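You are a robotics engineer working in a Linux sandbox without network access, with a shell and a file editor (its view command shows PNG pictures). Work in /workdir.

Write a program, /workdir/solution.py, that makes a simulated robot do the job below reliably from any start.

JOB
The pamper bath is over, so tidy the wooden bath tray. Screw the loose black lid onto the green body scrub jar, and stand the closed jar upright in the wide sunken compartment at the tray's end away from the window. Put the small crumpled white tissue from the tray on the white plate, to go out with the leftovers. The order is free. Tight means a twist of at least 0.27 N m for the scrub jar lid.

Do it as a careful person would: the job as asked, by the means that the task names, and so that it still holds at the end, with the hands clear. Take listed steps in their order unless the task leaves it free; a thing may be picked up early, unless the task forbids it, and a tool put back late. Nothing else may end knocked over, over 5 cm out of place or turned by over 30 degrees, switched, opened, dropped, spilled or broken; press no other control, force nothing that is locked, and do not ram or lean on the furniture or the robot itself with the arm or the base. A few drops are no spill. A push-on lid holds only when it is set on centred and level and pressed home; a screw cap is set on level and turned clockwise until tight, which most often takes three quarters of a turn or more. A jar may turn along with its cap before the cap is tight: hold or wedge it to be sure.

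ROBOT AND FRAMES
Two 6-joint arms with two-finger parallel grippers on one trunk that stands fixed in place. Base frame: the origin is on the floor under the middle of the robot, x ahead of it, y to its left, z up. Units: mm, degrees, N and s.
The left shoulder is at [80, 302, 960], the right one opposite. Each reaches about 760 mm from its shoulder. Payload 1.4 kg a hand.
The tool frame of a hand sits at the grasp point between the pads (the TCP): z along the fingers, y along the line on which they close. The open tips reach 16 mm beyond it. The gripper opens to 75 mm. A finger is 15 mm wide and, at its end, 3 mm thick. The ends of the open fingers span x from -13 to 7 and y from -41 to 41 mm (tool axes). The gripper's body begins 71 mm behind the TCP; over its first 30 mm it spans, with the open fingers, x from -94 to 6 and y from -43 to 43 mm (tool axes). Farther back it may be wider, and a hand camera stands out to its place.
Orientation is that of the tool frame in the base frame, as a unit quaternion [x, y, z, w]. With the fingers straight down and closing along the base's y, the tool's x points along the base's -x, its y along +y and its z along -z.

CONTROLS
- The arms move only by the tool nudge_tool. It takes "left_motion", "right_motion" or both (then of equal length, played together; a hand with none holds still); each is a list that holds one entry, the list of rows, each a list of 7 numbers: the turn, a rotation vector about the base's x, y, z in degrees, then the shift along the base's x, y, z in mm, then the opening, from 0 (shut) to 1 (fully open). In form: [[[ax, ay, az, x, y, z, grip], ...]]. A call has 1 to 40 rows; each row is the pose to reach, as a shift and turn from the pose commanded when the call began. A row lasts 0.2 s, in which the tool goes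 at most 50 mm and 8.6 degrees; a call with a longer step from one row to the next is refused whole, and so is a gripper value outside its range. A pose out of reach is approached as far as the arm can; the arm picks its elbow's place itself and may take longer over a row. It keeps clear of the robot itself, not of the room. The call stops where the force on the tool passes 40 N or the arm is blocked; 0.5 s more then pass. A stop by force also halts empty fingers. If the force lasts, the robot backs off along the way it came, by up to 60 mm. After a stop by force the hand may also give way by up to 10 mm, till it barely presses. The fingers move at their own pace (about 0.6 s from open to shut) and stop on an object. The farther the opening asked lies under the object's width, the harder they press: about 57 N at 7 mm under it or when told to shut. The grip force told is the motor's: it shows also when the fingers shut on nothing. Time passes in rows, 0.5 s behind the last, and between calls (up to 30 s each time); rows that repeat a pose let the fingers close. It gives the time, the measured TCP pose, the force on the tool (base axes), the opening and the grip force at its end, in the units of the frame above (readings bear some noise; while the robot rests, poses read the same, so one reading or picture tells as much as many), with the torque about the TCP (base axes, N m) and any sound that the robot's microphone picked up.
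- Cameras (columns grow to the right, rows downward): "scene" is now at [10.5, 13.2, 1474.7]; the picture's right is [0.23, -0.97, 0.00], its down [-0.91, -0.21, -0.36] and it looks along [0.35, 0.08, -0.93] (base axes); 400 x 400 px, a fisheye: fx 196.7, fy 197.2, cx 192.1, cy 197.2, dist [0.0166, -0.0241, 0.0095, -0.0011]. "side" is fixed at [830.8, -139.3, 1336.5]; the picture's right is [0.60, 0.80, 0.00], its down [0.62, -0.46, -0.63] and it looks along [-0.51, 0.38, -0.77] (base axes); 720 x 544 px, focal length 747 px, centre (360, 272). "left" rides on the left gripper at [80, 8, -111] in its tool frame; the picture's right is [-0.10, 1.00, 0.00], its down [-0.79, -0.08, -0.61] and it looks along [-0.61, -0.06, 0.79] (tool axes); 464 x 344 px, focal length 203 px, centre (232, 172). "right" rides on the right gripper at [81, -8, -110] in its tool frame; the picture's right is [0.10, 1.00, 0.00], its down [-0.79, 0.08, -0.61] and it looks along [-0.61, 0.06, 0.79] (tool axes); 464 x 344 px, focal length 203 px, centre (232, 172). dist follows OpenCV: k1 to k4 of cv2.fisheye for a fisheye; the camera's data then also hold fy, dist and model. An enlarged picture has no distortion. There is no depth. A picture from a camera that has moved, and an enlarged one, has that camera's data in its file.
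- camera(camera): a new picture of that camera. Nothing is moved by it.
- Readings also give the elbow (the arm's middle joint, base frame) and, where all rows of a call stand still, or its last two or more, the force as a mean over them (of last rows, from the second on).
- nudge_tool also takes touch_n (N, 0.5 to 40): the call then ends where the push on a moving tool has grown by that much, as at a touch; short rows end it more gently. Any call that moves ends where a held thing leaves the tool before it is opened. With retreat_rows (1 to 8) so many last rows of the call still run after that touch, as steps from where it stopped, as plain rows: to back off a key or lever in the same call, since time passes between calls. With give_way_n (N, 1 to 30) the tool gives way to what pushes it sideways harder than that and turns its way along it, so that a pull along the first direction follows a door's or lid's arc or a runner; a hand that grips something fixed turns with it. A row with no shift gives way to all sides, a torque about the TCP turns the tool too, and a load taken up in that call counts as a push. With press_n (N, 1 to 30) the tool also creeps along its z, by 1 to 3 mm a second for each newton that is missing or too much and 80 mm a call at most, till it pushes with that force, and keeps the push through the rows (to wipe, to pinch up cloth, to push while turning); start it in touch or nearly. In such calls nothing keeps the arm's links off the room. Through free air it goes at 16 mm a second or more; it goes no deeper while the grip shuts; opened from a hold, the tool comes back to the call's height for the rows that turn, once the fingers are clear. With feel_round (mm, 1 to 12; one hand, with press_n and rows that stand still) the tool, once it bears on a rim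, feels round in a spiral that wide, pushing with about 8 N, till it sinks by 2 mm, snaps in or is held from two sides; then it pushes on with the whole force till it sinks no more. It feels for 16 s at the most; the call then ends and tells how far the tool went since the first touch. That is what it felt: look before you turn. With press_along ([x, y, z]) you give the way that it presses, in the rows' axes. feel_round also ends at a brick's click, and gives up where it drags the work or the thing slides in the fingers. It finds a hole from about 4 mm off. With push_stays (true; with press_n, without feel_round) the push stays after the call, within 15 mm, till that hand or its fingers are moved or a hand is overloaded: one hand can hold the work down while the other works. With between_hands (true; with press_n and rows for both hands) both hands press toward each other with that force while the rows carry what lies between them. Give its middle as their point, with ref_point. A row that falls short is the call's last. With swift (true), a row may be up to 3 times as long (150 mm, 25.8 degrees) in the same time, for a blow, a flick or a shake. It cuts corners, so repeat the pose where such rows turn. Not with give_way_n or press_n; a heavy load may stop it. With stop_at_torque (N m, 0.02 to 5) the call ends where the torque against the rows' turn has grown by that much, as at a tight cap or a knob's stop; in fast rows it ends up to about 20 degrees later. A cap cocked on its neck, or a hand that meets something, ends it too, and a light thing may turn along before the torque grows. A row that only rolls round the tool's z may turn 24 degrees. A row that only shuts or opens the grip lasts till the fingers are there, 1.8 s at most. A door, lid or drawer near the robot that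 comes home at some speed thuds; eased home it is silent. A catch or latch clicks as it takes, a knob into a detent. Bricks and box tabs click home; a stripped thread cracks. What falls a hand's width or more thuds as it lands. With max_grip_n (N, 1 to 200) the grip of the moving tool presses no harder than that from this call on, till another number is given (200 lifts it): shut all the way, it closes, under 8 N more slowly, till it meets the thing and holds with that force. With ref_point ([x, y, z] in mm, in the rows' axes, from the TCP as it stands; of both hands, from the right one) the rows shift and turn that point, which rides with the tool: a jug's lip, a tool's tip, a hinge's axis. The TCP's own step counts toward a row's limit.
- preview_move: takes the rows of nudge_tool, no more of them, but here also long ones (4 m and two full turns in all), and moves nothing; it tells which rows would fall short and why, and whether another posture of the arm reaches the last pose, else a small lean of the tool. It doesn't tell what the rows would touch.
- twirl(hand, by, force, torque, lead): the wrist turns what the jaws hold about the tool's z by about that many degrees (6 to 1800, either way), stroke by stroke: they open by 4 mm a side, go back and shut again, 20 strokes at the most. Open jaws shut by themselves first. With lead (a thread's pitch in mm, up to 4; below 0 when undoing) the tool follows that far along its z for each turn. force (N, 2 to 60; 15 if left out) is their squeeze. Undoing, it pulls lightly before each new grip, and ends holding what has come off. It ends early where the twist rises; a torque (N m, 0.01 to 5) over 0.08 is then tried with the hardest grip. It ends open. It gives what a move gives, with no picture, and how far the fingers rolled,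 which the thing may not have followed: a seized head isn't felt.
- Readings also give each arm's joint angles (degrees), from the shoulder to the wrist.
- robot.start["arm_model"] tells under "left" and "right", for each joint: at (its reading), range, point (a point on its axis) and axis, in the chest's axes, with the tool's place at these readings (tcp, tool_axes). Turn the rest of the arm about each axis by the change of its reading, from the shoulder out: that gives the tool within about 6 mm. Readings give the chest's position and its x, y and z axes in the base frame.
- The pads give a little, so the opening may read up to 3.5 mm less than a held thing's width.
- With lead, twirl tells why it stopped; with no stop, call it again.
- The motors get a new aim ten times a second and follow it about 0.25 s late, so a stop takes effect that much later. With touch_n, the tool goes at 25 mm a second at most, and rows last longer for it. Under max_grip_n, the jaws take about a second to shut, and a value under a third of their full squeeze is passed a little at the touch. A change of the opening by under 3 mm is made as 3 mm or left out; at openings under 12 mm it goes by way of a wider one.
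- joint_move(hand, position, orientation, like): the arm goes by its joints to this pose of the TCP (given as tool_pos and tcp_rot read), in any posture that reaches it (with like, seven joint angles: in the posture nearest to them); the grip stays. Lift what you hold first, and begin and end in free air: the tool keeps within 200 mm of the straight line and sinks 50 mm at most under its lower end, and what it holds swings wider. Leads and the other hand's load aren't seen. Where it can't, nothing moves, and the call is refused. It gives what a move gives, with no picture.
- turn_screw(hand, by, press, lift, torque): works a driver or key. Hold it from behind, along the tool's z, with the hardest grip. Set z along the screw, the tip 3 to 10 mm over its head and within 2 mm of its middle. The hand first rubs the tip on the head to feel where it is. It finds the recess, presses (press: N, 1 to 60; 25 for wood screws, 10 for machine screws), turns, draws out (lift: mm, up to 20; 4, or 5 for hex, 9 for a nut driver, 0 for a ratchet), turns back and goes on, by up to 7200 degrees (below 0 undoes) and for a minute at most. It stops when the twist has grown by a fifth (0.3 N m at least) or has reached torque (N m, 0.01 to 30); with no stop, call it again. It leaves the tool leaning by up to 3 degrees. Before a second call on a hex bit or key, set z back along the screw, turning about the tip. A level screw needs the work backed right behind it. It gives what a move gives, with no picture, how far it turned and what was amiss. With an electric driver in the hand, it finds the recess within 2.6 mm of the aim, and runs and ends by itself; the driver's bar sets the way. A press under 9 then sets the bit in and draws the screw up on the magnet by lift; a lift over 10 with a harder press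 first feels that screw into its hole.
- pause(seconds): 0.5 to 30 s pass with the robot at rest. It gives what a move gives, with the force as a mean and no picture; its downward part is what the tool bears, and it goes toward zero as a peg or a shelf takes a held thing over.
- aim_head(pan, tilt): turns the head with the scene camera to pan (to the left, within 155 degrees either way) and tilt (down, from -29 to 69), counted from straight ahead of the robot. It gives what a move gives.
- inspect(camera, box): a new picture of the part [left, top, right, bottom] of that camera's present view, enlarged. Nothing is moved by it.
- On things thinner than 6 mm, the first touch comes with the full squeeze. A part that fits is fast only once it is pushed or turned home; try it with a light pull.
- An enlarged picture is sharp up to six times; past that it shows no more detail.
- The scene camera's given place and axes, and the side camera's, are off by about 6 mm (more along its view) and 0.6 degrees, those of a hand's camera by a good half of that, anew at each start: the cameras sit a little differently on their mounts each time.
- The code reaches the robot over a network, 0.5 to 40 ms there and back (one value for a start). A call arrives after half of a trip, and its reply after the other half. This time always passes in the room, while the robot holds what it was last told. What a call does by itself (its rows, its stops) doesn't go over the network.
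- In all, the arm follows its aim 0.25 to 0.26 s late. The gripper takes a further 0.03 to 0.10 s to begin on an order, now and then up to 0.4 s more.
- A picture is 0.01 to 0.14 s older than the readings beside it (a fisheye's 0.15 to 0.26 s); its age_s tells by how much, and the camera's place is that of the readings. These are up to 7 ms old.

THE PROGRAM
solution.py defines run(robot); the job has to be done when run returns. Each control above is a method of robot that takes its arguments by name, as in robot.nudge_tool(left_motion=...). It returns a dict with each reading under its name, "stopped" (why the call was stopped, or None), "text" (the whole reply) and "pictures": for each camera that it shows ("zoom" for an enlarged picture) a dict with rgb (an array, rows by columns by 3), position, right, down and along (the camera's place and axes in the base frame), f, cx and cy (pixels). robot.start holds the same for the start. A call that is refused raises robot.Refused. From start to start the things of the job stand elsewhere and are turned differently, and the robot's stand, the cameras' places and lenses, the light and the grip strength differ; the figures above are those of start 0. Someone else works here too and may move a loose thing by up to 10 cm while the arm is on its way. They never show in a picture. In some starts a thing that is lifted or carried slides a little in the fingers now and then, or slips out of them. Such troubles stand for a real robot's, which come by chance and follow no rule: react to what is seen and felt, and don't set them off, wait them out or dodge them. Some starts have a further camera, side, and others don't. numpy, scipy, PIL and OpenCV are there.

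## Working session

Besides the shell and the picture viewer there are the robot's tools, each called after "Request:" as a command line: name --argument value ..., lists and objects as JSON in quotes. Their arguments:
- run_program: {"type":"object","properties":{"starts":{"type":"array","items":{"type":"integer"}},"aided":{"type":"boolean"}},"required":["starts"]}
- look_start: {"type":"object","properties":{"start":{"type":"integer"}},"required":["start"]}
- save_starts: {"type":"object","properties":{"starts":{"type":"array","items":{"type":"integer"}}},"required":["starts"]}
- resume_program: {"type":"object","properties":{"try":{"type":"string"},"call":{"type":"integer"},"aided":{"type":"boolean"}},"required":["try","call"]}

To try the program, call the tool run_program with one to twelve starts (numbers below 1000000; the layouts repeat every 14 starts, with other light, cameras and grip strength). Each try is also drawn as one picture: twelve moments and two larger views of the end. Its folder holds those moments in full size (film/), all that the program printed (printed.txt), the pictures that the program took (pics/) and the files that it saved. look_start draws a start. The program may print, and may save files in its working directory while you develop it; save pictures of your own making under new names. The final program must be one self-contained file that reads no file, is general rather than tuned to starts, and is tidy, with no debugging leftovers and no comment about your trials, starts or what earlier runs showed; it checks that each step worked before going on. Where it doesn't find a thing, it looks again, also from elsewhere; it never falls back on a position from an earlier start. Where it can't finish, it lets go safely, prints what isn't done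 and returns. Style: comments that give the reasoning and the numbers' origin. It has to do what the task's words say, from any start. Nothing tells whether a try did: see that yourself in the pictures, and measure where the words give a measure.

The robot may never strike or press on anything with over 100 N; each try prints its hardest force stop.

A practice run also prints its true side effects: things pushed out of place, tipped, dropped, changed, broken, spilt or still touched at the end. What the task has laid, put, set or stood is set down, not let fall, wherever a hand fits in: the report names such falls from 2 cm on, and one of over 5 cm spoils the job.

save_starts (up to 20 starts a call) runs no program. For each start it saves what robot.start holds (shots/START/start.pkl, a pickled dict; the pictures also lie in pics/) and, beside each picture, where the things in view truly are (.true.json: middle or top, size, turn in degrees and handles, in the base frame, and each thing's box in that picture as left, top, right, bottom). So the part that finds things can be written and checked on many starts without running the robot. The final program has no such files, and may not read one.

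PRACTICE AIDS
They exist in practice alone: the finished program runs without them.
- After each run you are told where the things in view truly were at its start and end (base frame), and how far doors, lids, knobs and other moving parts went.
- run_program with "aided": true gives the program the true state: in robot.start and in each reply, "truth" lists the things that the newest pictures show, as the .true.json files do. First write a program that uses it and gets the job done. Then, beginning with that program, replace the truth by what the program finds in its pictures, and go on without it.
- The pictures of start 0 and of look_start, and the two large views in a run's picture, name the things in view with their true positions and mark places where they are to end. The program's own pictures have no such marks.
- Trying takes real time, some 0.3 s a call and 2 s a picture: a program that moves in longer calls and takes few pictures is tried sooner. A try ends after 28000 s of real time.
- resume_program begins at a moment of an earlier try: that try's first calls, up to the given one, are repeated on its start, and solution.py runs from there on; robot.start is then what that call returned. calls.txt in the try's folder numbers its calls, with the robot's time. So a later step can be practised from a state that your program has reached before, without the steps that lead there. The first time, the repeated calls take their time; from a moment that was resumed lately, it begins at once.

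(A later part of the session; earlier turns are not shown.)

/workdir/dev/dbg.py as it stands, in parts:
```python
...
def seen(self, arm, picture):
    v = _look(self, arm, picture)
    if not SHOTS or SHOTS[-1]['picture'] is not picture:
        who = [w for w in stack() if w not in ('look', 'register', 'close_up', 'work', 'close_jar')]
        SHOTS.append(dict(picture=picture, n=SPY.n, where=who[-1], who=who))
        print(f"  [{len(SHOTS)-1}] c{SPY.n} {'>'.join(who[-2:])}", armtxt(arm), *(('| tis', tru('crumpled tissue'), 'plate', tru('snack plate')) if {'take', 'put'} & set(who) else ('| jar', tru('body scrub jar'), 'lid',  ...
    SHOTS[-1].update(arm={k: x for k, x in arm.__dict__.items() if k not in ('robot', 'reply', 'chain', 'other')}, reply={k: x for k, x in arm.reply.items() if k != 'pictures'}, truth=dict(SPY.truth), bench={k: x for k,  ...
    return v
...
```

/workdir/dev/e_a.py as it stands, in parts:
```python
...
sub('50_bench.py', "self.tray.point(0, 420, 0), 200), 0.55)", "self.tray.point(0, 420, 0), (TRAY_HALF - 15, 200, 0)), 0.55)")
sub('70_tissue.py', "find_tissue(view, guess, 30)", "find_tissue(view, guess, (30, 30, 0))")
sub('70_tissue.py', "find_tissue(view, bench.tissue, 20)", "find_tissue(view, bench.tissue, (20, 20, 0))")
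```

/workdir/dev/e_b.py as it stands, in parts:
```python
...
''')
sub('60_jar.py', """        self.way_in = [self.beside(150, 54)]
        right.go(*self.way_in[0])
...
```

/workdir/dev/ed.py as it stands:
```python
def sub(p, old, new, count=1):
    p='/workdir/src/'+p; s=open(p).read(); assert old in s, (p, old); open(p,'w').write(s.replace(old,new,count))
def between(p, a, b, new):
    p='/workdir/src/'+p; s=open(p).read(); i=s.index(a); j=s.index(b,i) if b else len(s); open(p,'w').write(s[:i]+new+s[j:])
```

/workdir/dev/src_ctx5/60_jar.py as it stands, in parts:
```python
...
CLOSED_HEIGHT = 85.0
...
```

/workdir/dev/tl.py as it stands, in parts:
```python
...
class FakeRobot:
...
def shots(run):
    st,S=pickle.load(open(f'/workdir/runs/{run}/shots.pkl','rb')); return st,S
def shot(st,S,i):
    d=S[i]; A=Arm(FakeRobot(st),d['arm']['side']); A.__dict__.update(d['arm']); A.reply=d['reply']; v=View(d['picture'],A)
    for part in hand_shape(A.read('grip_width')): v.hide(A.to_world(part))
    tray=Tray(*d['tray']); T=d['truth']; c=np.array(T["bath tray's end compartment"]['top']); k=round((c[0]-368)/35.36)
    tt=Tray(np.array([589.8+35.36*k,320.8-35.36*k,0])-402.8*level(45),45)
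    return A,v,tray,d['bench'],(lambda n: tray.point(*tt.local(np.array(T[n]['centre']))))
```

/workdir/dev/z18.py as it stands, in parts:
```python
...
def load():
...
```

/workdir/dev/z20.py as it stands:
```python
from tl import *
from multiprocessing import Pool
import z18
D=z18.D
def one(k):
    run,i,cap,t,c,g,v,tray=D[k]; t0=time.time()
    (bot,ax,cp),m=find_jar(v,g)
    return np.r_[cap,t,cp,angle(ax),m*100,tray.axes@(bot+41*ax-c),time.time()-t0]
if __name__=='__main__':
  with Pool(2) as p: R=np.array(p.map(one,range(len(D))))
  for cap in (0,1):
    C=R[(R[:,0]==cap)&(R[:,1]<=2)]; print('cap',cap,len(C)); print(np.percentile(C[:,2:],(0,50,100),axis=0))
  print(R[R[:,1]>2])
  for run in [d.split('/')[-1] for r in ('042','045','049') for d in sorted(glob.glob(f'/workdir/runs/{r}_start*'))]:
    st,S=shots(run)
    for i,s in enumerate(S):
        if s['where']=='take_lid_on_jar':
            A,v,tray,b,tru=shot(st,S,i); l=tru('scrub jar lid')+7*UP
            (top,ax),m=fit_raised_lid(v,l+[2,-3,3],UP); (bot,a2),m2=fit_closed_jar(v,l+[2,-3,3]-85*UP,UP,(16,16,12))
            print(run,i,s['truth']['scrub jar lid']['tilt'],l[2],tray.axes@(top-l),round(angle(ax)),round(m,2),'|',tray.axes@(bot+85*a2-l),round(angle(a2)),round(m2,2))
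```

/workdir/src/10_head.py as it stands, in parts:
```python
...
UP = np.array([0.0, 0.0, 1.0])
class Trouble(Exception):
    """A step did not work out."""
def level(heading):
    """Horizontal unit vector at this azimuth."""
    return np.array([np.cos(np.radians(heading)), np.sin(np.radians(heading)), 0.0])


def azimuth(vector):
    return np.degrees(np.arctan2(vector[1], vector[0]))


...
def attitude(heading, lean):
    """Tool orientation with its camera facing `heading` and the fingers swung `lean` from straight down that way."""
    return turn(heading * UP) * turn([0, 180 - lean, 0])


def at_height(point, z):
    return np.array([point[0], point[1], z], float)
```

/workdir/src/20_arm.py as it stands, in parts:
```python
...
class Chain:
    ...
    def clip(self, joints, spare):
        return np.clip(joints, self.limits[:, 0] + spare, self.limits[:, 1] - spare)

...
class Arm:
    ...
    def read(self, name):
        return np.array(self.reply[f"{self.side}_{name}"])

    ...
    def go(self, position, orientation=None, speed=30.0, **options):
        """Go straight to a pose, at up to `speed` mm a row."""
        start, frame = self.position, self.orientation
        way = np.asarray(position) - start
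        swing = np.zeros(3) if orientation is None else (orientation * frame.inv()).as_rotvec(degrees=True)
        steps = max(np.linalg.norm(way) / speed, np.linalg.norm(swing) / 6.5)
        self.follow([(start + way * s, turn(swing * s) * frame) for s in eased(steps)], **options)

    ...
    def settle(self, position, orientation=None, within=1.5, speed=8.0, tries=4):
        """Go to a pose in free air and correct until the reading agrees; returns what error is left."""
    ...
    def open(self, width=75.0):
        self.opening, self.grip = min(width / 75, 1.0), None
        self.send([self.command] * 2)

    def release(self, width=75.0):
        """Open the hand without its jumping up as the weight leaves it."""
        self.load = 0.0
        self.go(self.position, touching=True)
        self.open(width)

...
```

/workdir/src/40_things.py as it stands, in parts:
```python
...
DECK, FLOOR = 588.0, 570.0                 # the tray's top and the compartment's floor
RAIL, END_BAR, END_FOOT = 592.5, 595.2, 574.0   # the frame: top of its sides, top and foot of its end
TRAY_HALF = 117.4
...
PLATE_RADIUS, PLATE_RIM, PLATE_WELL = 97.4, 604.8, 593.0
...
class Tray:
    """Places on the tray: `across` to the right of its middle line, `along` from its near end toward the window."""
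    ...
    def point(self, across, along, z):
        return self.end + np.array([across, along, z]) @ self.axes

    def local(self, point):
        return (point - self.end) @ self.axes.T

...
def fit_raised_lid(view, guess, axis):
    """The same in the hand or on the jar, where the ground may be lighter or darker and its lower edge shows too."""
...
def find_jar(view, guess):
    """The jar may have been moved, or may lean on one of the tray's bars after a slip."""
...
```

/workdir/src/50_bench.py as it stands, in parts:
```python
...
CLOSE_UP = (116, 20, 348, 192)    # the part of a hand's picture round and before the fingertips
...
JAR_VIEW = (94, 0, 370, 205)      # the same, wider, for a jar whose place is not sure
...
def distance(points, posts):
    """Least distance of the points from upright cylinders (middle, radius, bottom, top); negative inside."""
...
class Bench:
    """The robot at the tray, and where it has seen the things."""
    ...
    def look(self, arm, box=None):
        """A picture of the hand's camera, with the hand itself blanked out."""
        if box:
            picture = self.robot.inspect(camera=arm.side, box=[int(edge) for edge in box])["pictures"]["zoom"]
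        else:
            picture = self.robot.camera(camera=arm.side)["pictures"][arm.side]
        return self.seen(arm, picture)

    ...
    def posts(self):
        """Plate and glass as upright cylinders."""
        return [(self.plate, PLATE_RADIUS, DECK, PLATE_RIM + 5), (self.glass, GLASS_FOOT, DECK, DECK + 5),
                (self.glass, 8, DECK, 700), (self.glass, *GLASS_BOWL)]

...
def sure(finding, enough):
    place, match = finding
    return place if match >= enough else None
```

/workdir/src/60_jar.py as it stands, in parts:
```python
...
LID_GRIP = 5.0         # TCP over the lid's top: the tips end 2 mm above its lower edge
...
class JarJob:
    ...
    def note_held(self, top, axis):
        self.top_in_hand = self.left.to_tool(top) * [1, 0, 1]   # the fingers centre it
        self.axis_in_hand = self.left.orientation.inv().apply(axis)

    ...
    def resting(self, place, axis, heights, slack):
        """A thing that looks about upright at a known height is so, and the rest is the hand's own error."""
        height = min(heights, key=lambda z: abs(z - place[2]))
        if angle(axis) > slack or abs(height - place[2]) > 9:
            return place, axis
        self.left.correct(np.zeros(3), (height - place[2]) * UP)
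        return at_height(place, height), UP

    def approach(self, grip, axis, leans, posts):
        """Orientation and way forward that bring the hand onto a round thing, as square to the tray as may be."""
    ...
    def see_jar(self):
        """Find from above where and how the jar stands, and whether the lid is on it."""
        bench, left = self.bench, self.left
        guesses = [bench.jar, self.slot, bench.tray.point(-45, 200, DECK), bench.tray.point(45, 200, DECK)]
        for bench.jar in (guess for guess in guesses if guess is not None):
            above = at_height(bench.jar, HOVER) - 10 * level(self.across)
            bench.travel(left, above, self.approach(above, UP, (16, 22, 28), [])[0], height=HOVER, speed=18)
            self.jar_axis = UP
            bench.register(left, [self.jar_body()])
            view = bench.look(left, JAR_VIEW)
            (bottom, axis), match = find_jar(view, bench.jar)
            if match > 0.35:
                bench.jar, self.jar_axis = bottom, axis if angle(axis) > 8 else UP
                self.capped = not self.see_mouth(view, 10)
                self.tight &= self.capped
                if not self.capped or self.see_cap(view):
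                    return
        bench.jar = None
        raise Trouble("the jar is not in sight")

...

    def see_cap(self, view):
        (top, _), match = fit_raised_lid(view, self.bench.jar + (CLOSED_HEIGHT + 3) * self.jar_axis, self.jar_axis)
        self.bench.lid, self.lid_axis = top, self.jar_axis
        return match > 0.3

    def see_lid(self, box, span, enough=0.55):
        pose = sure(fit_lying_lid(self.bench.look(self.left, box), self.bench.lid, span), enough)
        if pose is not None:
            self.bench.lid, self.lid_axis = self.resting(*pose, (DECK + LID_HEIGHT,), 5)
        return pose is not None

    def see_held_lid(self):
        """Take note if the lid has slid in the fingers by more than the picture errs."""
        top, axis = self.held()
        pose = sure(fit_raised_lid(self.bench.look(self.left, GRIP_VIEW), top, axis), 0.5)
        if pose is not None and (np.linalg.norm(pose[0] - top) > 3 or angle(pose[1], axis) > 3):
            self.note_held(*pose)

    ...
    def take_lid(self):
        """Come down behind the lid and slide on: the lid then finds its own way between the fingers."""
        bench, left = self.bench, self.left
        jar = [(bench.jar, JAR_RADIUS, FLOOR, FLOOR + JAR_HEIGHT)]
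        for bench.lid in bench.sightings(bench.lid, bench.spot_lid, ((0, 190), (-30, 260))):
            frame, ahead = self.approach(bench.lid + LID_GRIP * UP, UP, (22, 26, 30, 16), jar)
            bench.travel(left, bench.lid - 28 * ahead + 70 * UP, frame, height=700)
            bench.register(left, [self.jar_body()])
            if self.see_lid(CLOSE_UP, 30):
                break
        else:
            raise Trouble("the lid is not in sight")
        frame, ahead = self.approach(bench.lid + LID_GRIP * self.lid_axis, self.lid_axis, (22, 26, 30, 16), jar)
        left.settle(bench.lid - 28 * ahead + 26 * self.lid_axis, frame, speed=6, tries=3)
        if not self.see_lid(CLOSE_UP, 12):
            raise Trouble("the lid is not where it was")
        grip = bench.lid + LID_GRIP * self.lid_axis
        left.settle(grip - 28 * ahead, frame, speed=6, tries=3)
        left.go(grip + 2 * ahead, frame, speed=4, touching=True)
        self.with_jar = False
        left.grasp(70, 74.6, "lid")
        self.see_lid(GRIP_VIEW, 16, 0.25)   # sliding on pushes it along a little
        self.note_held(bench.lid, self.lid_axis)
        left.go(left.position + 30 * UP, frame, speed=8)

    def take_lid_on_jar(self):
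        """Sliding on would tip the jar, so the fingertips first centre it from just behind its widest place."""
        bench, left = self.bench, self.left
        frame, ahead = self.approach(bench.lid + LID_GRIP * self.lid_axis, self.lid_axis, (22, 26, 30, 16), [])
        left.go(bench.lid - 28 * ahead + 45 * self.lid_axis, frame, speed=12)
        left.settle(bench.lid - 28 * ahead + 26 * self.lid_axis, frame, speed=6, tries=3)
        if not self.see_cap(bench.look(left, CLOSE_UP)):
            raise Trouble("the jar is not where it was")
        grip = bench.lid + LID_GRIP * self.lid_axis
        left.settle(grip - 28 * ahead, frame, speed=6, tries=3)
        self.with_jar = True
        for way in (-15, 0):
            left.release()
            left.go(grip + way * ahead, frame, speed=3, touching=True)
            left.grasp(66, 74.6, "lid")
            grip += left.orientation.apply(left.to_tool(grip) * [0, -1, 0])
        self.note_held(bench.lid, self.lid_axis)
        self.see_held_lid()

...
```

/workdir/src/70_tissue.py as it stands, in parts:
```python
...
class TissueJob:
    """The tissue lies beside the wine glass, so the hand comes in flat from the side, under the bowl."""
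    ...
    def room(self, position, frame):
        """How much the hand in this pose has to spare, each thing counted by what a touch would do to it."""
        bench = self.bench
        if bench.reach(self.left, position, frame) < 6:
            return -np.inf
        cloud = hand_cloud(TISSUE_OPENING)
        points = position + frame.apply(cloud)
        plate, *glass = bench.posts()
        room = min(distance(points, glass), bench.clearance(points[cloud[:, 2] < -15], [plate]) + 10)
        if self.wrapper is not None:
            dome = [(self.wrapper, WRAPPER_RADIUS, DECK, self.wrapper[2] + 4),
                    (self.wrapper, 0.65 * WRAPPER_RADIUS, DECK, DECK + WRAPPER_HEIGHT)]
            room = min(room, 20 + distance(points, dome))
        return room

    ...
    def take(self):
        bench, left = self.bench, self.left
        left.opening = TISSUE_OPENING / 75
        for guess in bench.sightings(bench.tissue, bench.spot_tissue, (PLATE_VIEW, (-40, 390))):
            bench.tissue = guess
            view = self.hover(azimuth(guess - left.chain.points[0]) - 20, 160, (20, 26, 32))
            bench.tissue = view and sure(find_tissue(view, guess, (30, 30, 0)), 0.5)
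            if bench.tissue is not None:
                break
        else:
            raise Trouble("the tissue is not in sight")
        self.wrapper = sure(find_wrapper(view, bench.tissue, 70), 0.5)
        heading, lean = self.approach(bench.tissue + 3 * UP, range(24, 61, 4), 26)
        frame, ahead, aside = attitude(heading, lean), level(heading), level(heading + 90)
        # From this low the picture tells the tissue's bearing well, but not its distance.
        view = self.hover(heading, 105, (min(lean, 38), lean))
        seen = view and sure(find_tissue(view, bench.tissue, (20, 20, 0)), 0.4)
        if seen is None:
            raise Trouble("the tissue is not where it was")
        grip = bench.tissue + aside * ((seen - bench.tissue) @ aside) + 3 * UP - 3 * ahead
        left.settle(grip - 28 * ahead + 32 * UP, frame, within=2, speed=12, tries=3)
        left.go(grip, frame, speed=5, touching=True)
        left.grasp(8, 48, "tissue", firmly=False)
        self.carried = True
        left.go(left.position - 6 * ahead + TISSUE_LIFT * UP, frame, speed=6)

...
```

```bash
cd /workdir/dev && cat > /tmp/e.py <<'EOF'
from ed import *
between('60_jar.py','''            view = bench.look(left, JAR_VIEW)''','''        bench.jar = None''','''            seen = sure(find_jar(bench.look(left, JAR_VIEW), bench.jar), 0.42)
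            if seen:
                bench.jar, self.jar_axis = self.resting(*seen[:2], (DECK, FLOOR), 8)
                self.capped, self.tight = seen[2], seen[2] and self.tight
                return
''')
between('60_jar.py','    def see_cap(','    def see_lid(','')
sub('60_jar.py','''        frame, ahead = self.approach(bench.lid + LID_GRIP * self.lid_axis, self.lid_axis, (22, 26, 30, 16), [])
        left.go(bench.lid - 28 * ahead + 45 * self.lid_axis, frame, speed=12)
        left.settle(bench.lid - 28 * ahead + 26 * self.lid_axis, frame, speed=6, tries=3)
        if not self.see_cap(bench.look(left, CLOSE_UP)):
            raise Trouble("the jar is not where it was")
        grip = bench.lid + LID_GRIP * self.lid_axis
''','''        top, axis = bench.jar + (CLOSED_HEIGHT + 2) * self.jar_axis, self.jar_axis
        frame, ahead = self.approach(top + LID_GRIP * axis, axis, (22, 26, 30, 16), [])
        left.go(top - 28 * ahead + 45 * axis, frame, speed=12)
        left.settle(top - 28 * ahead + 26 * axis, frame, speed=6, tries=3)
        (top, _), match = fit_raised_lid(bench.look(left, CLOSE_UP), top, axis)
        if match < 0.4:
            raise Trouble("the jar is not where it was")
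        grip = top + LID_GRIP * axis
''')
sub('60_jar.py','''        self.note_held(bench.lid, self.lid_axis)
        self.see_held_lid()
''','''        self.note_held(top, axis)
        self.see_held_lid()
''')
EOF
PYTHONPATH=. python3 /tmp/e.py; cd ..; grep -n -A60 "INJECT" runs/049_start32/printed.txt | grep -v corr | cut -c1-210 | head -75
```

```text
41:   INJECT ['close_jar', 'swing_jar', 'sweep'] 0.5 up
42-   STOP 70 work>close_jar>swing_jar>sweep>follow>track>send injected: the held thing left the tool
43-Trouble: injected: the held thing left the tool.
44-     find_plate [ 21.8 355.6 604.8] 0.91
45-     find_label [  2.   89.7 588. ] 0.46
46-     find_label [  6.6  95.3 570. ] 0.47
47-     find_lid [ 20.  259.2 602. ] 0.29
48-     find_tissue [-79.3 483.4 604. ] 0.77
49-  [17] c76 overlook L [  9.8 192.6 767.6] h-45 w74.6 | jar [  8.   94.8 611. ] t0 lid [  8.   94.8 648. ] t0
51-  [18] c78 see_jar L [ -1.9  96.4 715.3] h-45 w74.6 | jar [  8.   94.8 611. ] t0 lid [  8.   94.8 648. ] t0
53-  [19] c79 see_jar L [ -2.7  93.6 715.1] h-45 w74.6 | jar [  8.   94.8 611. ] t0 lid [  8.   94.8 648. ] t0
54-     find_jar [  6.   92.2 571.6] [-1.5  1.6] 0.67
55-     find_mouth [ -0.5  94.5 641.3] 0.16
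56-     fit_raised_lid [  3.4  93.6 658.8] [-0.1 -0.4] 0.71
57-  [20] c84 take_lid_on_jar L [-23.1  92.7 684.7] h-45 w74.6 | jar [  8.   94.8 611. ] t0 lid [  8.   94.8 648. ] t0
58-     fit_raised_lid [  3.9  94.6 658.2] [ 0.2 -0.6] 0.70
59-  [21] c98 take_lid_on_jar>see_held_lid L [  1.4  94.4 660.6] h-44 w73.6 | jar [  7.3  95.5 611. ] t0 lid [  7.3  95.5 648. ] t0
60-     fit_raised_lid dev [ 0.3  0.5 -0.4] [ 0.4 -0.4] 0.88
61-  [22] c104 lift_jar>see_held_jar L [ -3.   97.6 695.3] h-142 w73.6 | jar [ -5.5  95.5 644. ] t3 lid [ -3.3  96.2 681. ] t3
62-     fit_label dev [ 0.7  0.  -2.9] [-0.6 -0.9] 0.96
63-  [23] c107 swing_jar L [-13.3  99.5 701.7] h54 w73.6 | jar [ -6.2  90.5 653. ] t20 lid [-11.1 101.1 688. ] t20
65-  [24] c108 swing_jar>see_held_jar L [-12.8 101.9 699.1] h53 w73.6 | jar [ -6.2  90.5 653. ] t20 lid [-11.1 101.1 688. ] t20
66-     fit_label dev [ 0.7 -1.9 -1.8] [-0.3  1.1] 0.91
67-  [25] c111 hold_jar R [ 37.6 -12.6 644.6] h68 w75.0 | jar [ -6.2  90.5 653. ] t20 lid [-11.1 102.6 688. ] t20
68-     fit_hanging_jar dev [-4.6  5.3 -3.9] [ 3.5 -1.5] 0.53
70-  [26] c113 hold_jar R [ 21.8  25.  647.6] h68 w75.0 | jar [ -6.2  90.5 654. ] t20 lid [-11.1 102.6 688. ] t20
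71-     fit_hanging_jar dev [-2.1  3.9  4.1] [ 0.  -0.5] 0.49
73-0.21 -0.09 h46 | 0.36 -0.22 h38 | 0.45 -0.34 h35 | 0.49 -0.38 h32 | 0.52 -0.43 h29 | 0.56 -0.44 h26 | 0.65 -0.54 h24 |   [27] c132 stand_jar>swing_jar L [ -2.7  89.  697.5] h-45 w73.6 | jar [  0.9  86.3 651.
75-  [28] c133 swing_jar>see_held_jar L [ -5.1  85.6 699. ] h-45 w73.6 | jar [  0.9  86.3 651. ] t2 lid [  0.9  87.7 687. ] t2
76-     fit_label dev [-0.6 -1.7 -2.4] [1.4 1.5] 0.77
77-  [29] c142 see_jar L [-11.1  88.2 714.5] h-45 w75.0 | jar [  3.7  87.7 611. ] t0 lid [  3.7  87.7 647. ] t0
79-  [30] c143 see_jar L [ -9.8  89.  715.2] h-45 w75.0 | jar [  3.7  87.7 611. ] t0 lid [  3.7  87.7 647. ] t0
80-     find_jar [  7.6  83.2 581.9] [-9.2  3.8] 0.59
81-     find_mouth [ 10.9  92.2 665.4] 0.19
82-     fit_raised_lid [ -4.2  86.8 658. ] [-13.4   4. ] 0.57
83-  [31] c147 take_lid_on_jar L [-35.9  88.6 679.6] h-45 w75.0 | jar [  3.7  87.7 611. ] t0 lid [  3.7  87.7 647. ] t0
84-     fit_raised_lid [  0.7  89.8 655.5] [ 0.  -0.5] 0.84
85-  [32] c159 take_lid_on_jar>see_held_lid L [ -5.5  87.7 658. ] h-45 w73.4 | jar [  5.1  87.7 611. ] t0 lid [  5.1  87.7 648. ] t0
86-     fit_raised_lid dev [ 1.6 -0.3 -0. ] [ 9.1 -4.5] 0.81
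87-  [33] c161 lift_jar>see_held_jar L [ -5.2  88.2 697. ] h-45 w73.4 | jar [  3.7  87.7 649. ] t0 lid [  4.4  88.4 685. ] t0
88-     fit_label dev [ 0.2 -0.7 -2. ] [0.9 0.5] 0.77
89-  [34] c164 stand_jar>swing_jar L [ -7.8  88.6 697. ] h-46 w73.4 | jar [  1.6  85.6 649. ] t1 lid [  1.6  85.6 686. ] t1
91-  [35] c165 swing_jar>see_held_jar L [ -9.3  85.5 697.1] h-47 w73.4 | jar [  1.6  85.6 649. ] t1 lid [  1.6  85.6 686. ] t1
92-     fit_label dev [-0.1 -0.9 -1.8] [0.7 0.5] 0.77
93-  [36] c174 see_jar L [-14.1  86.1 714.4] h-45 w75.0 | jar [ -1.2  88.4 611. ] t0 lid [ -1.2  88.4 647. ] t0
95-  [37] c175 see_jar L [-12.6  89.2 714.1] h-45 w75.0 | jar [ -1.2  88.4 611. ] t0 lid [ -1.2  88.4 647. ] t0
96-     find_jar [  2.8  85.  581.6] [-9.2  2.9] 0.55
97-     find_mouth [  7.5  92.  666.2] 0.20
98-     fit_raised_lid [ -8.8  87.8 665.5] [-4.4  1.2] 0.46
99-  [38] c180 take_lid_on_jar L [-41.1  90.9 686.2] h-45 w75.0 | jar [ -1.2  88.4 611. ] t0 lid [ -1.2  88.4 647. ] t0
100-     fit_raised_lid [ -4.5  90.9 655.9] [ 0.1 -0.6] 0.73
101-  [39] c193 take_lid_on_jar>see_held_lid L [ -8.4  89.1 659.3] h-45 w73.7 | jar [ -0.5  89.1 611. ] t0 lid [ -0.5  89.1 647. ] t0
```

View /workdir/runs/049_start35/film.png

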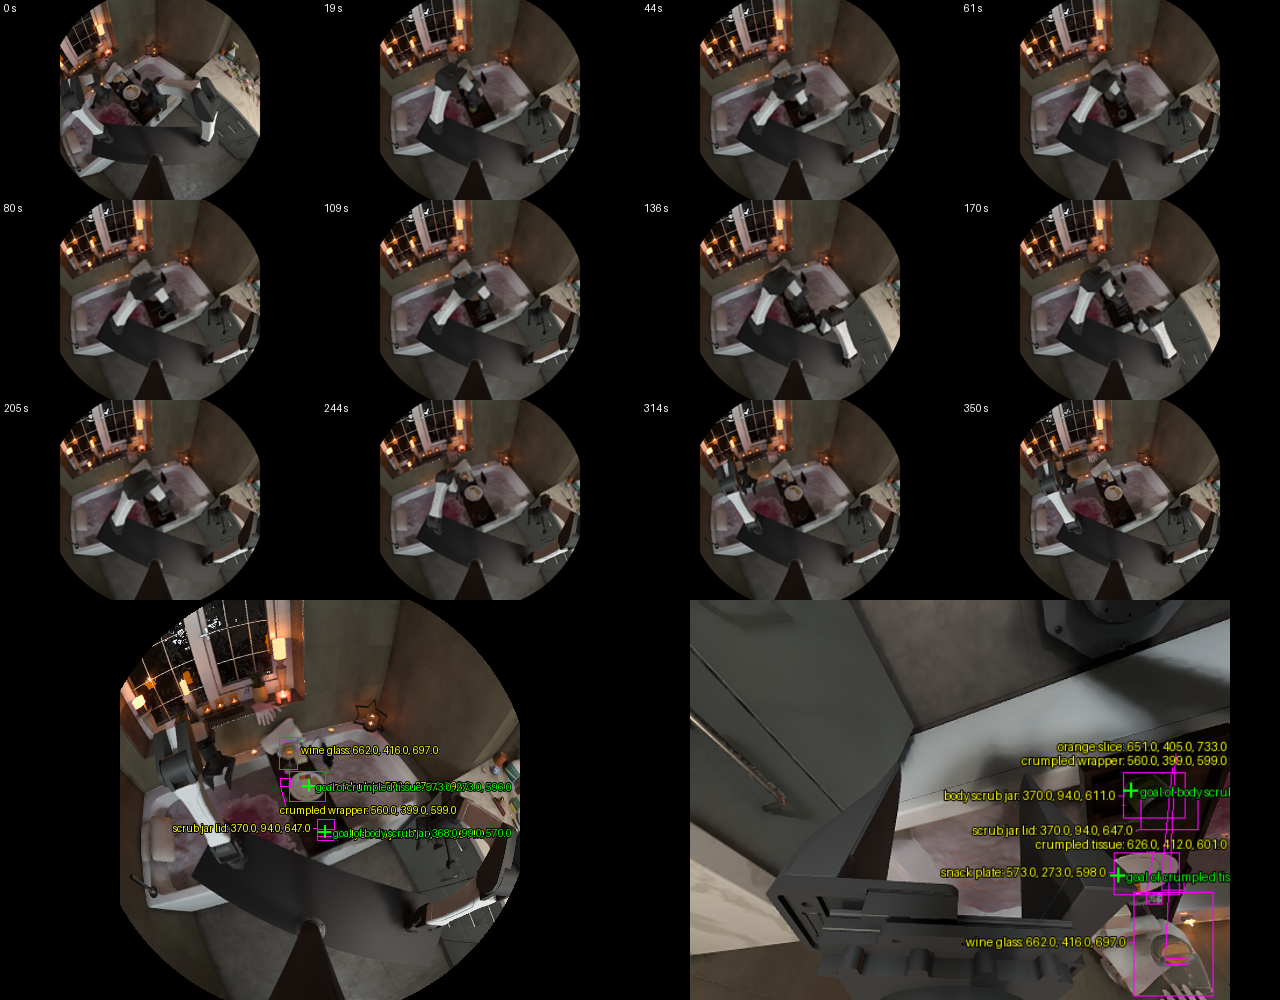

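```bash
cd /workdir; grep -A22 "INJECT" runs/049_start35/printed.txt | cut -c1-170
```

```text
   INJECT ['put', 'go'] 0.6 
   STOP 137 work>put>go>follow>track>send injected: the held thing left the tool
Trouble: injected: the held thing left the tool.
     find_plate [ 22.1 363.3 604.8] 0.91
     find_label [  2.6  84.9 588. ] 0.37
     find_label [  5.8  90.2 570. ] 0.38
     find_lid [ 36.5 282.  602. ] 0.34
     find_tissue [-42.6 497.6 604. ] 0.78
  [31] c144 overlook L [  6.8 190.5 768.7] h-45 w74.7 | jar [  4.9  87.  611. ] t0 lid [  4.9  87.  647. ] t0
     corr [1.9 4.3 2.3] [-10.5  12.2  -0.3] m0.94
  [32] c146 overlook L [-44.4 321.2 769. ] h-45 w74.7 | jar [  4.9  87.  611. ] t0 lid [  4.9  87.  647. ] t0
     corr [-1.8  0.5 -0.4] [-1.1 -5.9  1.1] m0.86
     tissue_on_plate 0.40
  [33] c148 take>hover L [-101.4  453.2  763.8] h-8 w53.9 | tis [-38.9 492.9 601. ] t114 plate [ 21.9 357.1 598. ] t0
     corr [-2.3 -0.3 -0.2] [ 2.  -6.5 -1.9] m0.91
  [34] c149 take>hover L [-95.4 450.1 761.9] h-8 w53.9 | tis [-38.9 492.9 601. ] t114 plate [ 21.9 357.1 598. ] t0
     find_tissue [-44.5 494.7 604. ] 0.80
     find_wrapper [-78.4 442.4 599. ] 0.80
Trouble: the hand has no room there.
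     find_plate [ 22.4 363.1 604.8] 0.91
     find_label [  3.   84.6 588. ] 0.39
     find_label [  6.5  89.2 570. ] 0.40
     find_lid [ 13. 264. 602.] 0.26
```

```bash
cd /workdir/dev && cat > z21.py <<'EOF'
from tl import *
from multiprocessing import Pool
def setup(run):
    st,S=shots(run); i=[i for i,s in enumerate(S) if s['where']=='hover'][0]
    A,v,tray,b,tru=shot(st,S,i); B=Bench(FakeRobot(st)); B.tray=tray; B.plate=at_height(tru('snack plate'),PLATE_RIM); B.glass=tray.point(-16,521,590)
    J=TissueJob(B); J.wrapper=tray.point(-76,437,599); return B,J
def one(a):
    run,ac,al=a; B,J=setup(run); p=B.tray.point(ac,al,607)
    if np.hypot(ac+16,al-521)<34 or np.hypot(ac+76,al-437)<40 or np.hypot(ac-22,al-357)<112: return '      .     '
    nat=azimuth(p-B.left.chain.points[0])
    r,sw,ln=max((min(J.room(p,attitude(nat+sw,ln)),26)-0.01*abs(sw)-0.01*ln,sw,ln) for sw in range(-72,73,8) for ln in LEANS)
    return f'{max(r,-99):4.0f}/{sw:3d}/{ln:2d} '
LEANS=eval(sys.argv[1])
for run in ('045_start14','045_start24'):
    ACS=(-90,-70,-50,-30,-10,10,30); ALS=range(585,460,-20)
    with Pool(2) as p: R=p.map(one,[(run,ac,al) for al in ALS for ac in ACS])
    print(run,ACS)
    for k,al in enumerate(ALS): print(al,''.join(R[k*len(ACS):(k+1)*len(ACS)]))
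EOF
time python3 z21.py "range(24,61,4)"; python3 z21.py "range(24,81,4)"
```

```text
045_start14 (-90, -70, -50, -30, -10, 10, 30)
585    2/-32/60  -22/-24/60  -35/ 16/56  -38/ -8/60  -99/ 72/60  -99/ 72/60  -99/ 72/60 
565   11/-40/60   -6/-40/60  -30/-32/60  -37/ -8/60  -39/-16/60  -99/ 72/60  -99/ 72/60 
545   20/-48/60    1/-48/60  -15/-40/60       .           .      -36/  0/60  -39/  8/60 
525   25/-56/56    7/-48/60   -6/-48/60       .           .           .      -36/  8/60 
505   25/-48/56   16/-40/60   -2/-24/60       .           .           .      -27/ 32/60 
485   22/  0/60   20/-24/60    9/ -8/60   -1/  8/60   -3/ 40/60   -2/ 48/60   -4/ 40/60 
465       .           .           .        8/  0/60   -1/  8/60       .           .     
045_start24 (-90, -70, -50, -30, -10, 10, 30)
585  -99/ 72/60  -99/ 72/60  -99/ 72/60  -99/ 72/60  -99/ 72/60  -99/ 72/60  -99/ 72/60 
565  -99/ 72/60  -99/ 72/60  -99/ 72/60  -99/ 72/60  -99/ 72/60  -99/ 72/60  -99/ 72/60 
545   -6/ -8/60  -99/ 72/60  -99/ 72/60       .           .      -99/ 72/60  -99/ 72/60 
525   16/-24/60   -2/-16/60  -99/ 72/60       .           .           .      -99/ 72/60 
505   25/-40/60   15/-32/60   -2/-24/60       .           .           .      -99/ 72/60 
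485   20/  8/60   21/-16/60    9/ -8/60   -1/ 16/60  -13/  8/60  -99/ 72/60  -99/ 72/60 
465       .           .           .        8/  8/60   -1/ 16/60       .           .     
045_start14 (-90, -70, -50, -30, -10, 10, 30)
585   21/-32/76    6/-32/76  -13/-24/80  -32/-16/80  -38/  0/76  -99/ 72/80  -99/ 72/80 
565   19/-40/68    4/-24/80   -0/-32/80  -15/-24/80  -31/  0/80  -32/  8/80  -99/ 72/80 
545   20/-48/60    3/-16/80    2/-40/76       .           .      -30/ 24/80  -32/ 16/80 
525   25/-56/56   10/-56/64    3/-32/80       .           .           .      -16/ 24/80 
505   25/-48/56   16/-40/60    4/  0/80       .           .           .        1/ 32/80 
485   22/  0/60   20/-24/60    9/ -8/60    4/  0/80    3/  8/80    3/ 24/80    3/ 24/80 
465       .           .           .        9/  8/68    7/ 32/72       .           .     
045_start24 (-90, -70, -50, -30, -10, 10, 30)
585  -99/ 72/80  -99/ 72/80  -99/ 72/80  -99/ 72/80  -99/ 72/80  -99/ 72/80  -99/ 72/80 
565  -99/ 72/80  -99/ 72/80  -99/ 72/80  -99/ 72/80  -99/ 72/80  -99/ 72/80  -99/ 72/80 
545   10/-16/68   -1/ -8/72  -99/ 72/80       .           .      -99/ 72/80  -99/ 72/80 
525   19/-32/64    4/  0/80   -1/ -8/72       .           .           .      -99/ 72/80 
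505   25/-40/60   15/-32/60    4/  0/80       .           .           .      -99/ 72/80 
485   20/  8/60   21/-16/60    9/ -8/60    4/  0/80    3/  8/80  -99/ 72/80  -99/ 72/80 
465       .           .           .        9/ 16/68    4/  0/80       .           .     
real	1m43.460s
user	3m16.895s
sys	0m1.490s
```

```bash
cd /workdir/dev && cat > /tmp/e.py <<'EOF'
from ed import *
between('70_tissue.py','''        plate, *glass = bench.posts()''','''        if self.wrapper is not None:''','''        behind_tips = points[cloud[:, 2] < -15]
        across, _, z = bench.tray.local(behind_tips).T
        tray = np.hypot((np.abs(across) - TRAY_HALF).clip(0), (z - END_BAR).clip(0)).min()
        plate, foot, *glass = bench.posts()
        room = min(distance(points, glass), 10 + min(tray, distance(behind_tips, [plate]), distance(points, [foot])))
''')
sub('70_tissue.py','range(24, 61, 4), 26)','range(24, 69, 4), 26)')
EOF
PYTHONPATH=. python3 /tmp/e.py; python3 z21.py "range(24,69,4)" | head -8; cat > z22.py <<'EOF'
from tl import *
for d in sorted(sum((glob.glob(f'/workdir/runs/{r}_start*') for r in sys.argv[1:]),[])):
    T=pickle.load(open(f'{d}/trace.pkl','rb')); c=np.array(T[0]['truth']["bath tray's end compartment"]['top']); ax=Tray(c,45)
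    out=[]; last=None
    for k,t in enumerate(T):
        j=t['truth'].get('body scrub jar')
        if j and 'leave_lid' in t['who'] and 'stand_jar' in t['who'] or (j and k+1<len(T) and 'leave_lid' in T[k+1]['who']):
            p=ax.local(np.array(j['centre'])); out.append(f"({p[0]:.0f},{p[1]:.0f},{p[2]:.0f})t{j['tilt']}w{t['left_grip_width']:.0f}")
    print(d.split('/')[-1],*out[:8])
EOF
python3 z22.py 042 045 049
```

```text
045_start14 (-90, -70, -50, -30, -10, 10, 30)
585   14/-32/68   -4/-32/68  -31/-24/68  -37/ 16/64  -38/  0/68  -99/ 72/68  -99/ 72/68 
565   21/-40/68    2/-40/68  -18/-32/68  -30/-32/68  -36/ 16/64  -38/ -8/68  -99/ 72/68 
545   25/-48/64   10/-48/68   -3/-40/68       .           .      -36/  0/60  -37/-16/68 
525   25/-40/64   19/-56/68    4/-48/68       .           .           .      -31/ 32/68 
505   25/-48/56   22/-40/64   11/-32/68       .           .           .      -11/ 40/68 
485   22/  0/60   23/-16/60   14/-16/64    9/  8/68    7/ 40/68    7/ 48/68    7/ 48/68 
465       .           .           .        9/  0/60    8/  8/68       .           .     
042_start10
042_start12
042_start13
042_start14
042_start15
042_start16
042_start17
042_start18
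042_start19
042_start20
042_start21
042_start23 (10,3,613)t3w74 (11,2,612)t3w74 (11,3,611)t0w75 (10,1,611)t0w75 (1,6,612)t1w74 (1,6,612)t2w74 (1,8,611)t0w75 (-26,9,611)t0w75
045_start14 (5,2,612)t2w73 (6,1,612)t2w73 (6,1,611)t0w75 (4,1,611)t0w75
045_start15 (3,1,611)t0w74 (3,1,611)t0w74 (3,1,611)t0w75 (2,1,611)t0w75
045_start17 (1,1,611)t1w73 (1,1,611)t1w73 (1,1,611)t0w75 (-17,-1,611)t0w75
045_start23 (-1,2,612)t2w73 (-1,2,612)t1w73 (-1,2,611)t1w75 (-1,2,611)t0w75
045_start24 (1,-1,612)t1w74 (1,-1,612)t1w74 (1,-1,611)t0w75 (1,-1,611)t0w75
045_start25 (-4,1,611)t1w73 (-4,2,611)t1w73 (-4,2,611)t0w75 (-4,1,611)t0w75
045_start26 (0,0,612)t1w74 (0,0,612)t1w74 (0,0,611)t1w75 (-1,-0,611)t0w75
045_start27 (1,1,611)t1w74 (1,1,611)t1w74 (1,1,611)t0w75 (1,1,611)t0w75
049_start28 (5,-1,611)t1w74 (5,-1,611)t1w74 (5,-1,611)t0w75 (5,-1,611)t0w75
049_start29 (-4,2,612)t3w73 (-4,2,612)t3w73 (-4,2,611)t1w75 (-4,1,611)t0w75
049_start30 (3,0,612)t1w73 (3,0,612)t1w73 (3,0,611)t0w75 (2,-1,611)t0w75
049_start31 (1,0,611)t0w73 (1,0,611)t0w73 (1,0,611)t0w75 (2,1,611)t0w73 (2,1,611)t0w73 (2,1,611)t0w75 (2,1,612)t1w74 (3,1,612)t1w74
049_start32 (4,-1,612)t1w74 (4,-1,612)t1w73 (4,-1,611)t0w75 (4,-1,611)t0w75 (1,0,611)t0w73 (1,0,611)t0w73 (2,1,611)t0w75 (-1,-1,611)t0w75
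049_start33
049_start35 (5,-2,612)t1w74 (5,-2,612)t1w74 (5,-2,611)t0w75 (5,-2,611)t0w75
049_start36 (4,0,611)t0w74 (4,0,611)t0w74 (4,0,611)t0w75 (3,0,611)t0w75Exception ignored on flushing sys.stdout:
BrokenPipeError: [Errno 32] Broken pipe
```

```bash
cd /workdir; python3 - <<'EOF'
import pickle
for r in ('045_start17','042_start23'):
    T=pickle.load(open(f'/workdir/runs/{r}/trace.pkl','rb'))
    for t in T:
        if 'leave_lid' in t['who']: print(r,t['n'],t['time_s'],t['who'][-4:],t['left_tool_pos'],t['left_grip_width'],t['left_ft_force'],t['truth']['body scrub jar']['centre'])
EOF
cat > dev/x_leave.py <<'EOF'
import numpy as np
from scipy.spatial.transform import Rotation as Ro
def st(rep):
    T=[t for t in rep.get('truth') or [] if t['name'] in ('body scrub jar',)]
    return f"{rep['left_tool_pos']} w{rep['left_grip_width']} "+' '.join(f"{[int(c) for c in t['centre']]}/{t['tilt']}/{t['yaw']}".replace(', ',',') for t in T)
def run(robot):
    print(st(robot.start)); back=-np.array([.707,-.707,0])
    for i in range(12):
        d=STEP[0]*back+[0,0,STEP[1]]
        print(st(robot.nudge_tool(left_motion=[[[0,0,0,*(d*s),1] for s in (.5,1)]])))
    print(' '*2500)
EOF
(cat dev/x_leave.py; echo "STEP=(1.75,2.5)") > solution.py
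```

```text
045_start17 98 177.1 ['go', 'follow', 'track', 'send'] [397.6, 70.1, 658.1] 73.4 [-3.6, 2.1, 3.4] [405.0, 64.0, 611.0]
045_start17 99 178.9 ['leave_lid', 'release', 'open', 'send'] [397.8, 70.5, 658.3] 74.9 [0.3, -0.2, -0.5] [405.0, 64.0, 611.0]
045_start17 100 182.1 ['go', 'follow', 'track', 'send'] [389.3, 79.0, 679.6] 74.9 [2.5, -1.8, -2.7] [390.0, 75.0, 611.0]
042_start23 99 180.6 ['release', 'go', 'follow', 'send'] [366.6, 92.5, 667.0] 73.6 [-1.1, 1.3, 2.8] [377.0, 93.0, 612.0]
042_start23 100 181.6 ['leave_lid', 'release', 'open', 'send'] [368.0, 91.8, 666.7] 75.0 [-0.1, 0.5, 3.5] [378.0, 93.0, 611.0]
042_start23 101 184.7 ['leave_lid', 'go', 'follow', 'send'] [363.7, 97.0, 686.6] 75.0 [0.9, -1.8, -3.1] [376.0, 93.0, 611.0]
042_start23 161 303.6 ['release', 'go', 'follow', 'send'] [365.0, 98.3, 666.9] 73.6 [-4.9, 2.5, 17.6] [373.0, 103.0, 612.0]
042_start23 162 304.6 ['leave_lid', 'release', 'open', 'send'] [368.0, 99.3, 664.3] 75.0 [-2.3, 1.2, 9.4] [374.0, 104.0, 611.0]
042_start23 163 307.8 ['leave_lid', 'go', 'follow', 'send'] [350.2, 119.4, 666.7] 75.0 [-0.2, -0.8, -6.0] [356.0, 124.0, 611.0]
```

Request:
resume_program --try "045_start17" --call 99 --aided true

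```text
start 17: the program ran to its end; ended at 190 s after 12 calls; force stops 0; side effects: none; picture: runs/050_start17/film.png
truly, at the start (base frame, mm): body scrub jar middle [448.0, 166.0, 629.0], turned -51.0 degrees; bath tray's end compartment top [403.0, 64.0, 570.0], turned -45.0 degrees; crumpled tissue middle [629.0, 400.0, 604.0], turned -15.0 degrees; snack plate middle [608.0, 238.0, 598.0], turned -45.0 degrees; scrub jar lid middle [516.0, 106.0, 595.0], turned -45.0 degrees; crumpled wrapper middle [595.0, 363.0, 599.0], turned -35.0 degrees; orange slice middle [687.0, 369.0, 733.0], turned -52.0 degrees; cheese slice middle [642.0, 200.0, 606.0], turned -33.0 degrees; cheese slice middle [640.0, 201.0, 602.0], turned -38.0 degrees; wine glass middle [697.0, 380.0, 697.0], turned -45.0 degrees
truly, at the end (base frame, mm): body scrub jar middle [399.0, 68.0, 611.0], turned -139.0 degrees; bath tray's end compartment top [403.0, 64.0, 570.0], turned -45.0 degrees; crumpled tissue middle [629.0, 400.0, 604.0], turned -15.0 degrees; snack plate middle [608.0, 238.0, 598.0], turned -45.0 degrees; scrub jar lid middle [399.0, 68.0, 647.0], turned -44.0 degrees; cheese slice middle [642.0, 200.0, 606.0], turned -33.0 degrees; cheese slice middle [640.0, 201.0, 602.0], turned -38.0 degrees; chocolate bar middle [656.0, 270.0, 604.0], turned -56.0 degrees; bath tray middle [625.0, 286.0, 580.0], turned -45.0 degrees; crumpled wrapper middle [595.0, 363.0, 599.0], turned -35.0 degrees; orange slice middle [687.0, 369.0, 733.0], turned -52.0 degrees; wine glass middle [697.0, 380.0, 697.0], turned -45.0 degrees; lime slice middle [698.0, 381.0, 721.0], turned -50.0 degrees; make-up cloth middle [814.0, 197.0, 647.0], its own corners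 [[778.0, 156.0, 594.0], [860.0, 237.0, 603.0], [848.0, 234.0, 591.0], [762.0, 157.0, 597.0]], 12% lying open; orange slice middle [708.0, 390.0, 722.0], turned -44.0 degrees
truly, parts that move: wire book rest turns from 0 (shut) to 35 (open) degrees: -0 at the start, -0 to -0 on the way, -0 at the end
```

```bash
cd /workdir; cut -c1-160 runs/050_start17/printed.txt; (cat dev/x_leave.py; echo "STEP=(0,2.5)") > solution.py
```

```text
[397.7, 70.3, 658.4] w74.9 [405,64,611]/0/-139.0
[397.9, 69.9, 658.5] w74.9 [405,64,611]/0/-140.0
[398.3, 70.6, 658.1] w74.9 [405,64,611]/0/-139.0
[396.8, 71.2, 658.0] w74.9 [404,65,611]/0/-139.0
[394.1, 73.8, 659.2] w74.9 [401,67,611]/0/-139.0
[391.8, 74.9, 663.0] w74.9 [399,68,611]/0/-139.0
[392.1, 75.5, 666.1] w74.9 [399,68,611]/0/-139.0
[389.7, 77.1, 668.3] w74.9 [399,68,611]/0/-139.0
[388.6, 78.0, 670.7] w74.9 [399,68,611]/0/-139.0
[388.0, 78.5, 673.4] w74.9 [399,68,611]/0/-139.0
[386.8, 79.7, 675.9] w74.9 [399,68,611]/0/-139.0
[385.6, 81.3, 678.5] w74.9 [399,68,611]/0/-139.0
[385.1, 82.2, 681.0] w74.9 [399,68,611]/0/-139.0
                                                                                                                                                                
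```

Request:
resume_program --try "045_start17" --call 99 --aided true

```text
start 17: the program ran to its end; ended at 190 s after 12 calls; force stops 0; side effects: none; picture: runs/051_start17/film.png
truly, at the start (base frame, mm): body scrub jar middle [448.0, 166.0, 629.0], turned -51.0 degrees; bath tray's end compartment top [403.0, 64.0, 570.0], turned -45.0 degrees; crumpled tissue middle [629.0, 400.0, 604.0], turned -15.0 degrees; snack plate middle [608.0, 238.0, 598.0], turned -45.0 degrees; scrub jar lid middle [516.0, 106.0, 595.0], turned -45.0 degrees; crumpled wrapper middle [595.0, 363.0, 599.0], turned -35.0 degrees; orange slice middle [687.0, 369.0, 733.0], turned -52.0 degrees; cheese slice middle [642.0, 200.0, 606.0], turned -33.0 degrees; cheese slice middle [640.0, 201.0, 602.0], turned -38.0 degrees; wine glass middle [697.0, 380.0, 697.0], turned -45.0 degrees
truly, at the end (base frame, mm): body scrub jar middle [402.0, 66.0, 611.0], turned -139.0 degrees; crumpled tissue middle [629.0, 400.0, 604.0], turned -15.0 degrees; snack plate middle [608.0, 238.0, 598.0], turned -45.0 degrees; scrub jar lid middle [402.0, 66.0, 647.0], turned -44.0 degrees; cheese slice middle [642.0, 200.0, 606.0], turned -33.0 degrees; cheese slice middle [640.0, 201.0, 602.0], turned -38.0 degrees; chocolate bar middle [656.0, 270.0, 604.0], turned -56.0 degrees; bath tray middle [625.0, 286.0, 580.0], turned -45.0 degrees; crumpled wrapper middle [595.0, 363.0, 599.0], turned -35.0 degrees; orange slice middle [687.0, 369.0, 733.0], turned -52.0 degrees; wine glass middle [697.0, 380.0, 697.0], turned -45.0 degrees; lime slice middle [698.0, 381.0, 721.0], turned -50.0 degrees; make-up cloth middle [814.0, 197.0, 647.0], its own corners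 [[778.0, 156.0, 594.0], [860.0, 237.0, 603.0], [848.0, 234.0, 591.0], [762.0, 157.0, 597.0]], 12% lying open; orange slice middle [708.0, 390.0, 722.0], turned -44.0 degrees; wire book rest middle [817.0, 233.0, 667.0], turned to -0.0 degrees (shut 0.0, open 35.0)
truly, parts that move: wire book rest turns from 0 (shut) to 35 (open) degrees: -0 at the start, -0 to -0 on the way, -0 at the end
```

```bash
cd /workdir; cut -c1-160 runs/051_start17/printed.txt
```

```text
[397.7, 70.3, 658.4] w74.9 [405,64,611]/0/-139.0
[397.7, 69.8, 658.4] w74.9 [405,64,611]/0/-139.0
[398.1, 70.3, 658.5] w74.9 [405,64,611]/0/-139.0
[397.8, 69.8, 658.7] w74.9 [405,64,611]/0/-139.0
[398.2, 70.4, 658.7] w74.9 [405,64,611]/0/-139.0
[396.4, 71.1, 659.6] w74.9 [404,65,611]/0/-139.0
[394.8, 72.4, 660.3] w74.9 [402,66,611]/0/-139.0
[395.2, 72.5, 663.4] w74.9 [402,66,611]/0/-139.0
[397.3, 70.5, 670.1] w74.9 [402,66,611]/0/-139.0
[398.4, 69.3, 672.8] w74.9 [402,66,611]/0/-139.0
[399.0, 69.4, 675.2] w74.9 [402,66,611]/0/-139.0
[398.5, 69.7, 676.9] w74.9 [402,66,611]/0/-139.0
[398.8, 69.7, 680.1] w74.9 [402,66,611]/0/-139.0
                                                                                                                                                                
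```

```bash
cd /workdir/dev && cat > /tmp/e.py <<'EOF'
from ed import *
between('60_jar.py','''        self.leave_lid()

    def leave_lid''','''    def hooked''','''        left.release()
        left.go(left.position - 14 * level(left.heading) + 20 * UP, speed=3)   # straight up, it would cling

''')
between('60_jar.py','''        if self.capped:
            self.leave_lid()''',None,'''        left.release()
        left.go(left.position + 30 * UP, speed=3)   # the lid fits the open hand so snugly that any other way drags it
''')
EOF
PYTHONPATH=. python3 /tmp/e.py; cat > z23.py <<'EOF'
from tl import *
import re
for d in sorted(sum((glob.glob(f'/workdir/runs/{r}_start*') for r in sys.argv[1:]),[])):
    txt=open(d+'/printed.txt').read(); TR=pickle.load(open(d+'/trace.pkl','rb')); last=None;tot=0;stage={}
    for r in TR:
        T=r['truth']
        if 'body scrub jar' in T and 'scrub jar lid' in T:
            j,l=T['body scrub jar'],T['scrub jar lid']; a=j['yaw']-l['yaw']; dist=np.linalg.norm(np.array(j['centre'])-l['centre'])
            if dist<42.5:
                if last is not None: tot+=(a-last+180)%360-180
                last=a
                for w in r['who']+['end']: stage[w]=round(tot)
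    tw=re.findall(r'([\d.-]+) ([\d.-]+) h([\d-]+) \|',txt)
    print(d.split('/')[-1],tw[-1:],[stage.get(k) for k in('put_lid','start_thread','screw','end')])
EOF
python3 z23.py 045 049
```

```text
045_start14 [('0.80', '-0.65', '-53')] [-1, 169, 270, 269]
045_start15 [('0.61', '-0.38', '-35')] [0, -179, -95, -95]
045_start17 [('0.97', '-0.70', '-26')] [0, -167, -91, -90]
045_start23 [('0.66', '-0.47', '-32')] [0, -170, -91, -90]
045_start24 [('0.60', '-0.40', '-29')] [0, -173, -92, -92]
045_start25 [('0.76', '-0.69', '-47')] [0, 173, 269, 269]
045_start26 [('0.60', '-0.41', '-10')] [0, -160, -96, -97]
045_start27 [('0.95', '-0.69', '-16')] [0, -156, -88, -90]
049_start28 [('0.70', '-0.50', '-46')] [0, 175, 270, 270]
049_start29 [('1.09', '-0.81', '-78')] [1, 145, 271, 270]
049_start30 [('0.80', '-0.61', '-44')] [0, -182, -89, -90]
049_start31 [('0.62', '-0.43', '-45')] [0, 174, 268, 269]
049_start32 [('0.65', '-0.54', '24')] [0, -118, -86, -90]
049_start33 [] [0, -148, None, -177]
049_start35 [('0.67', '-0.50', '-52')] [0, 169, 270, 270]
049_start36 [('0.61', '-0.45', '-40')] [0, -180, -92, -91]
```

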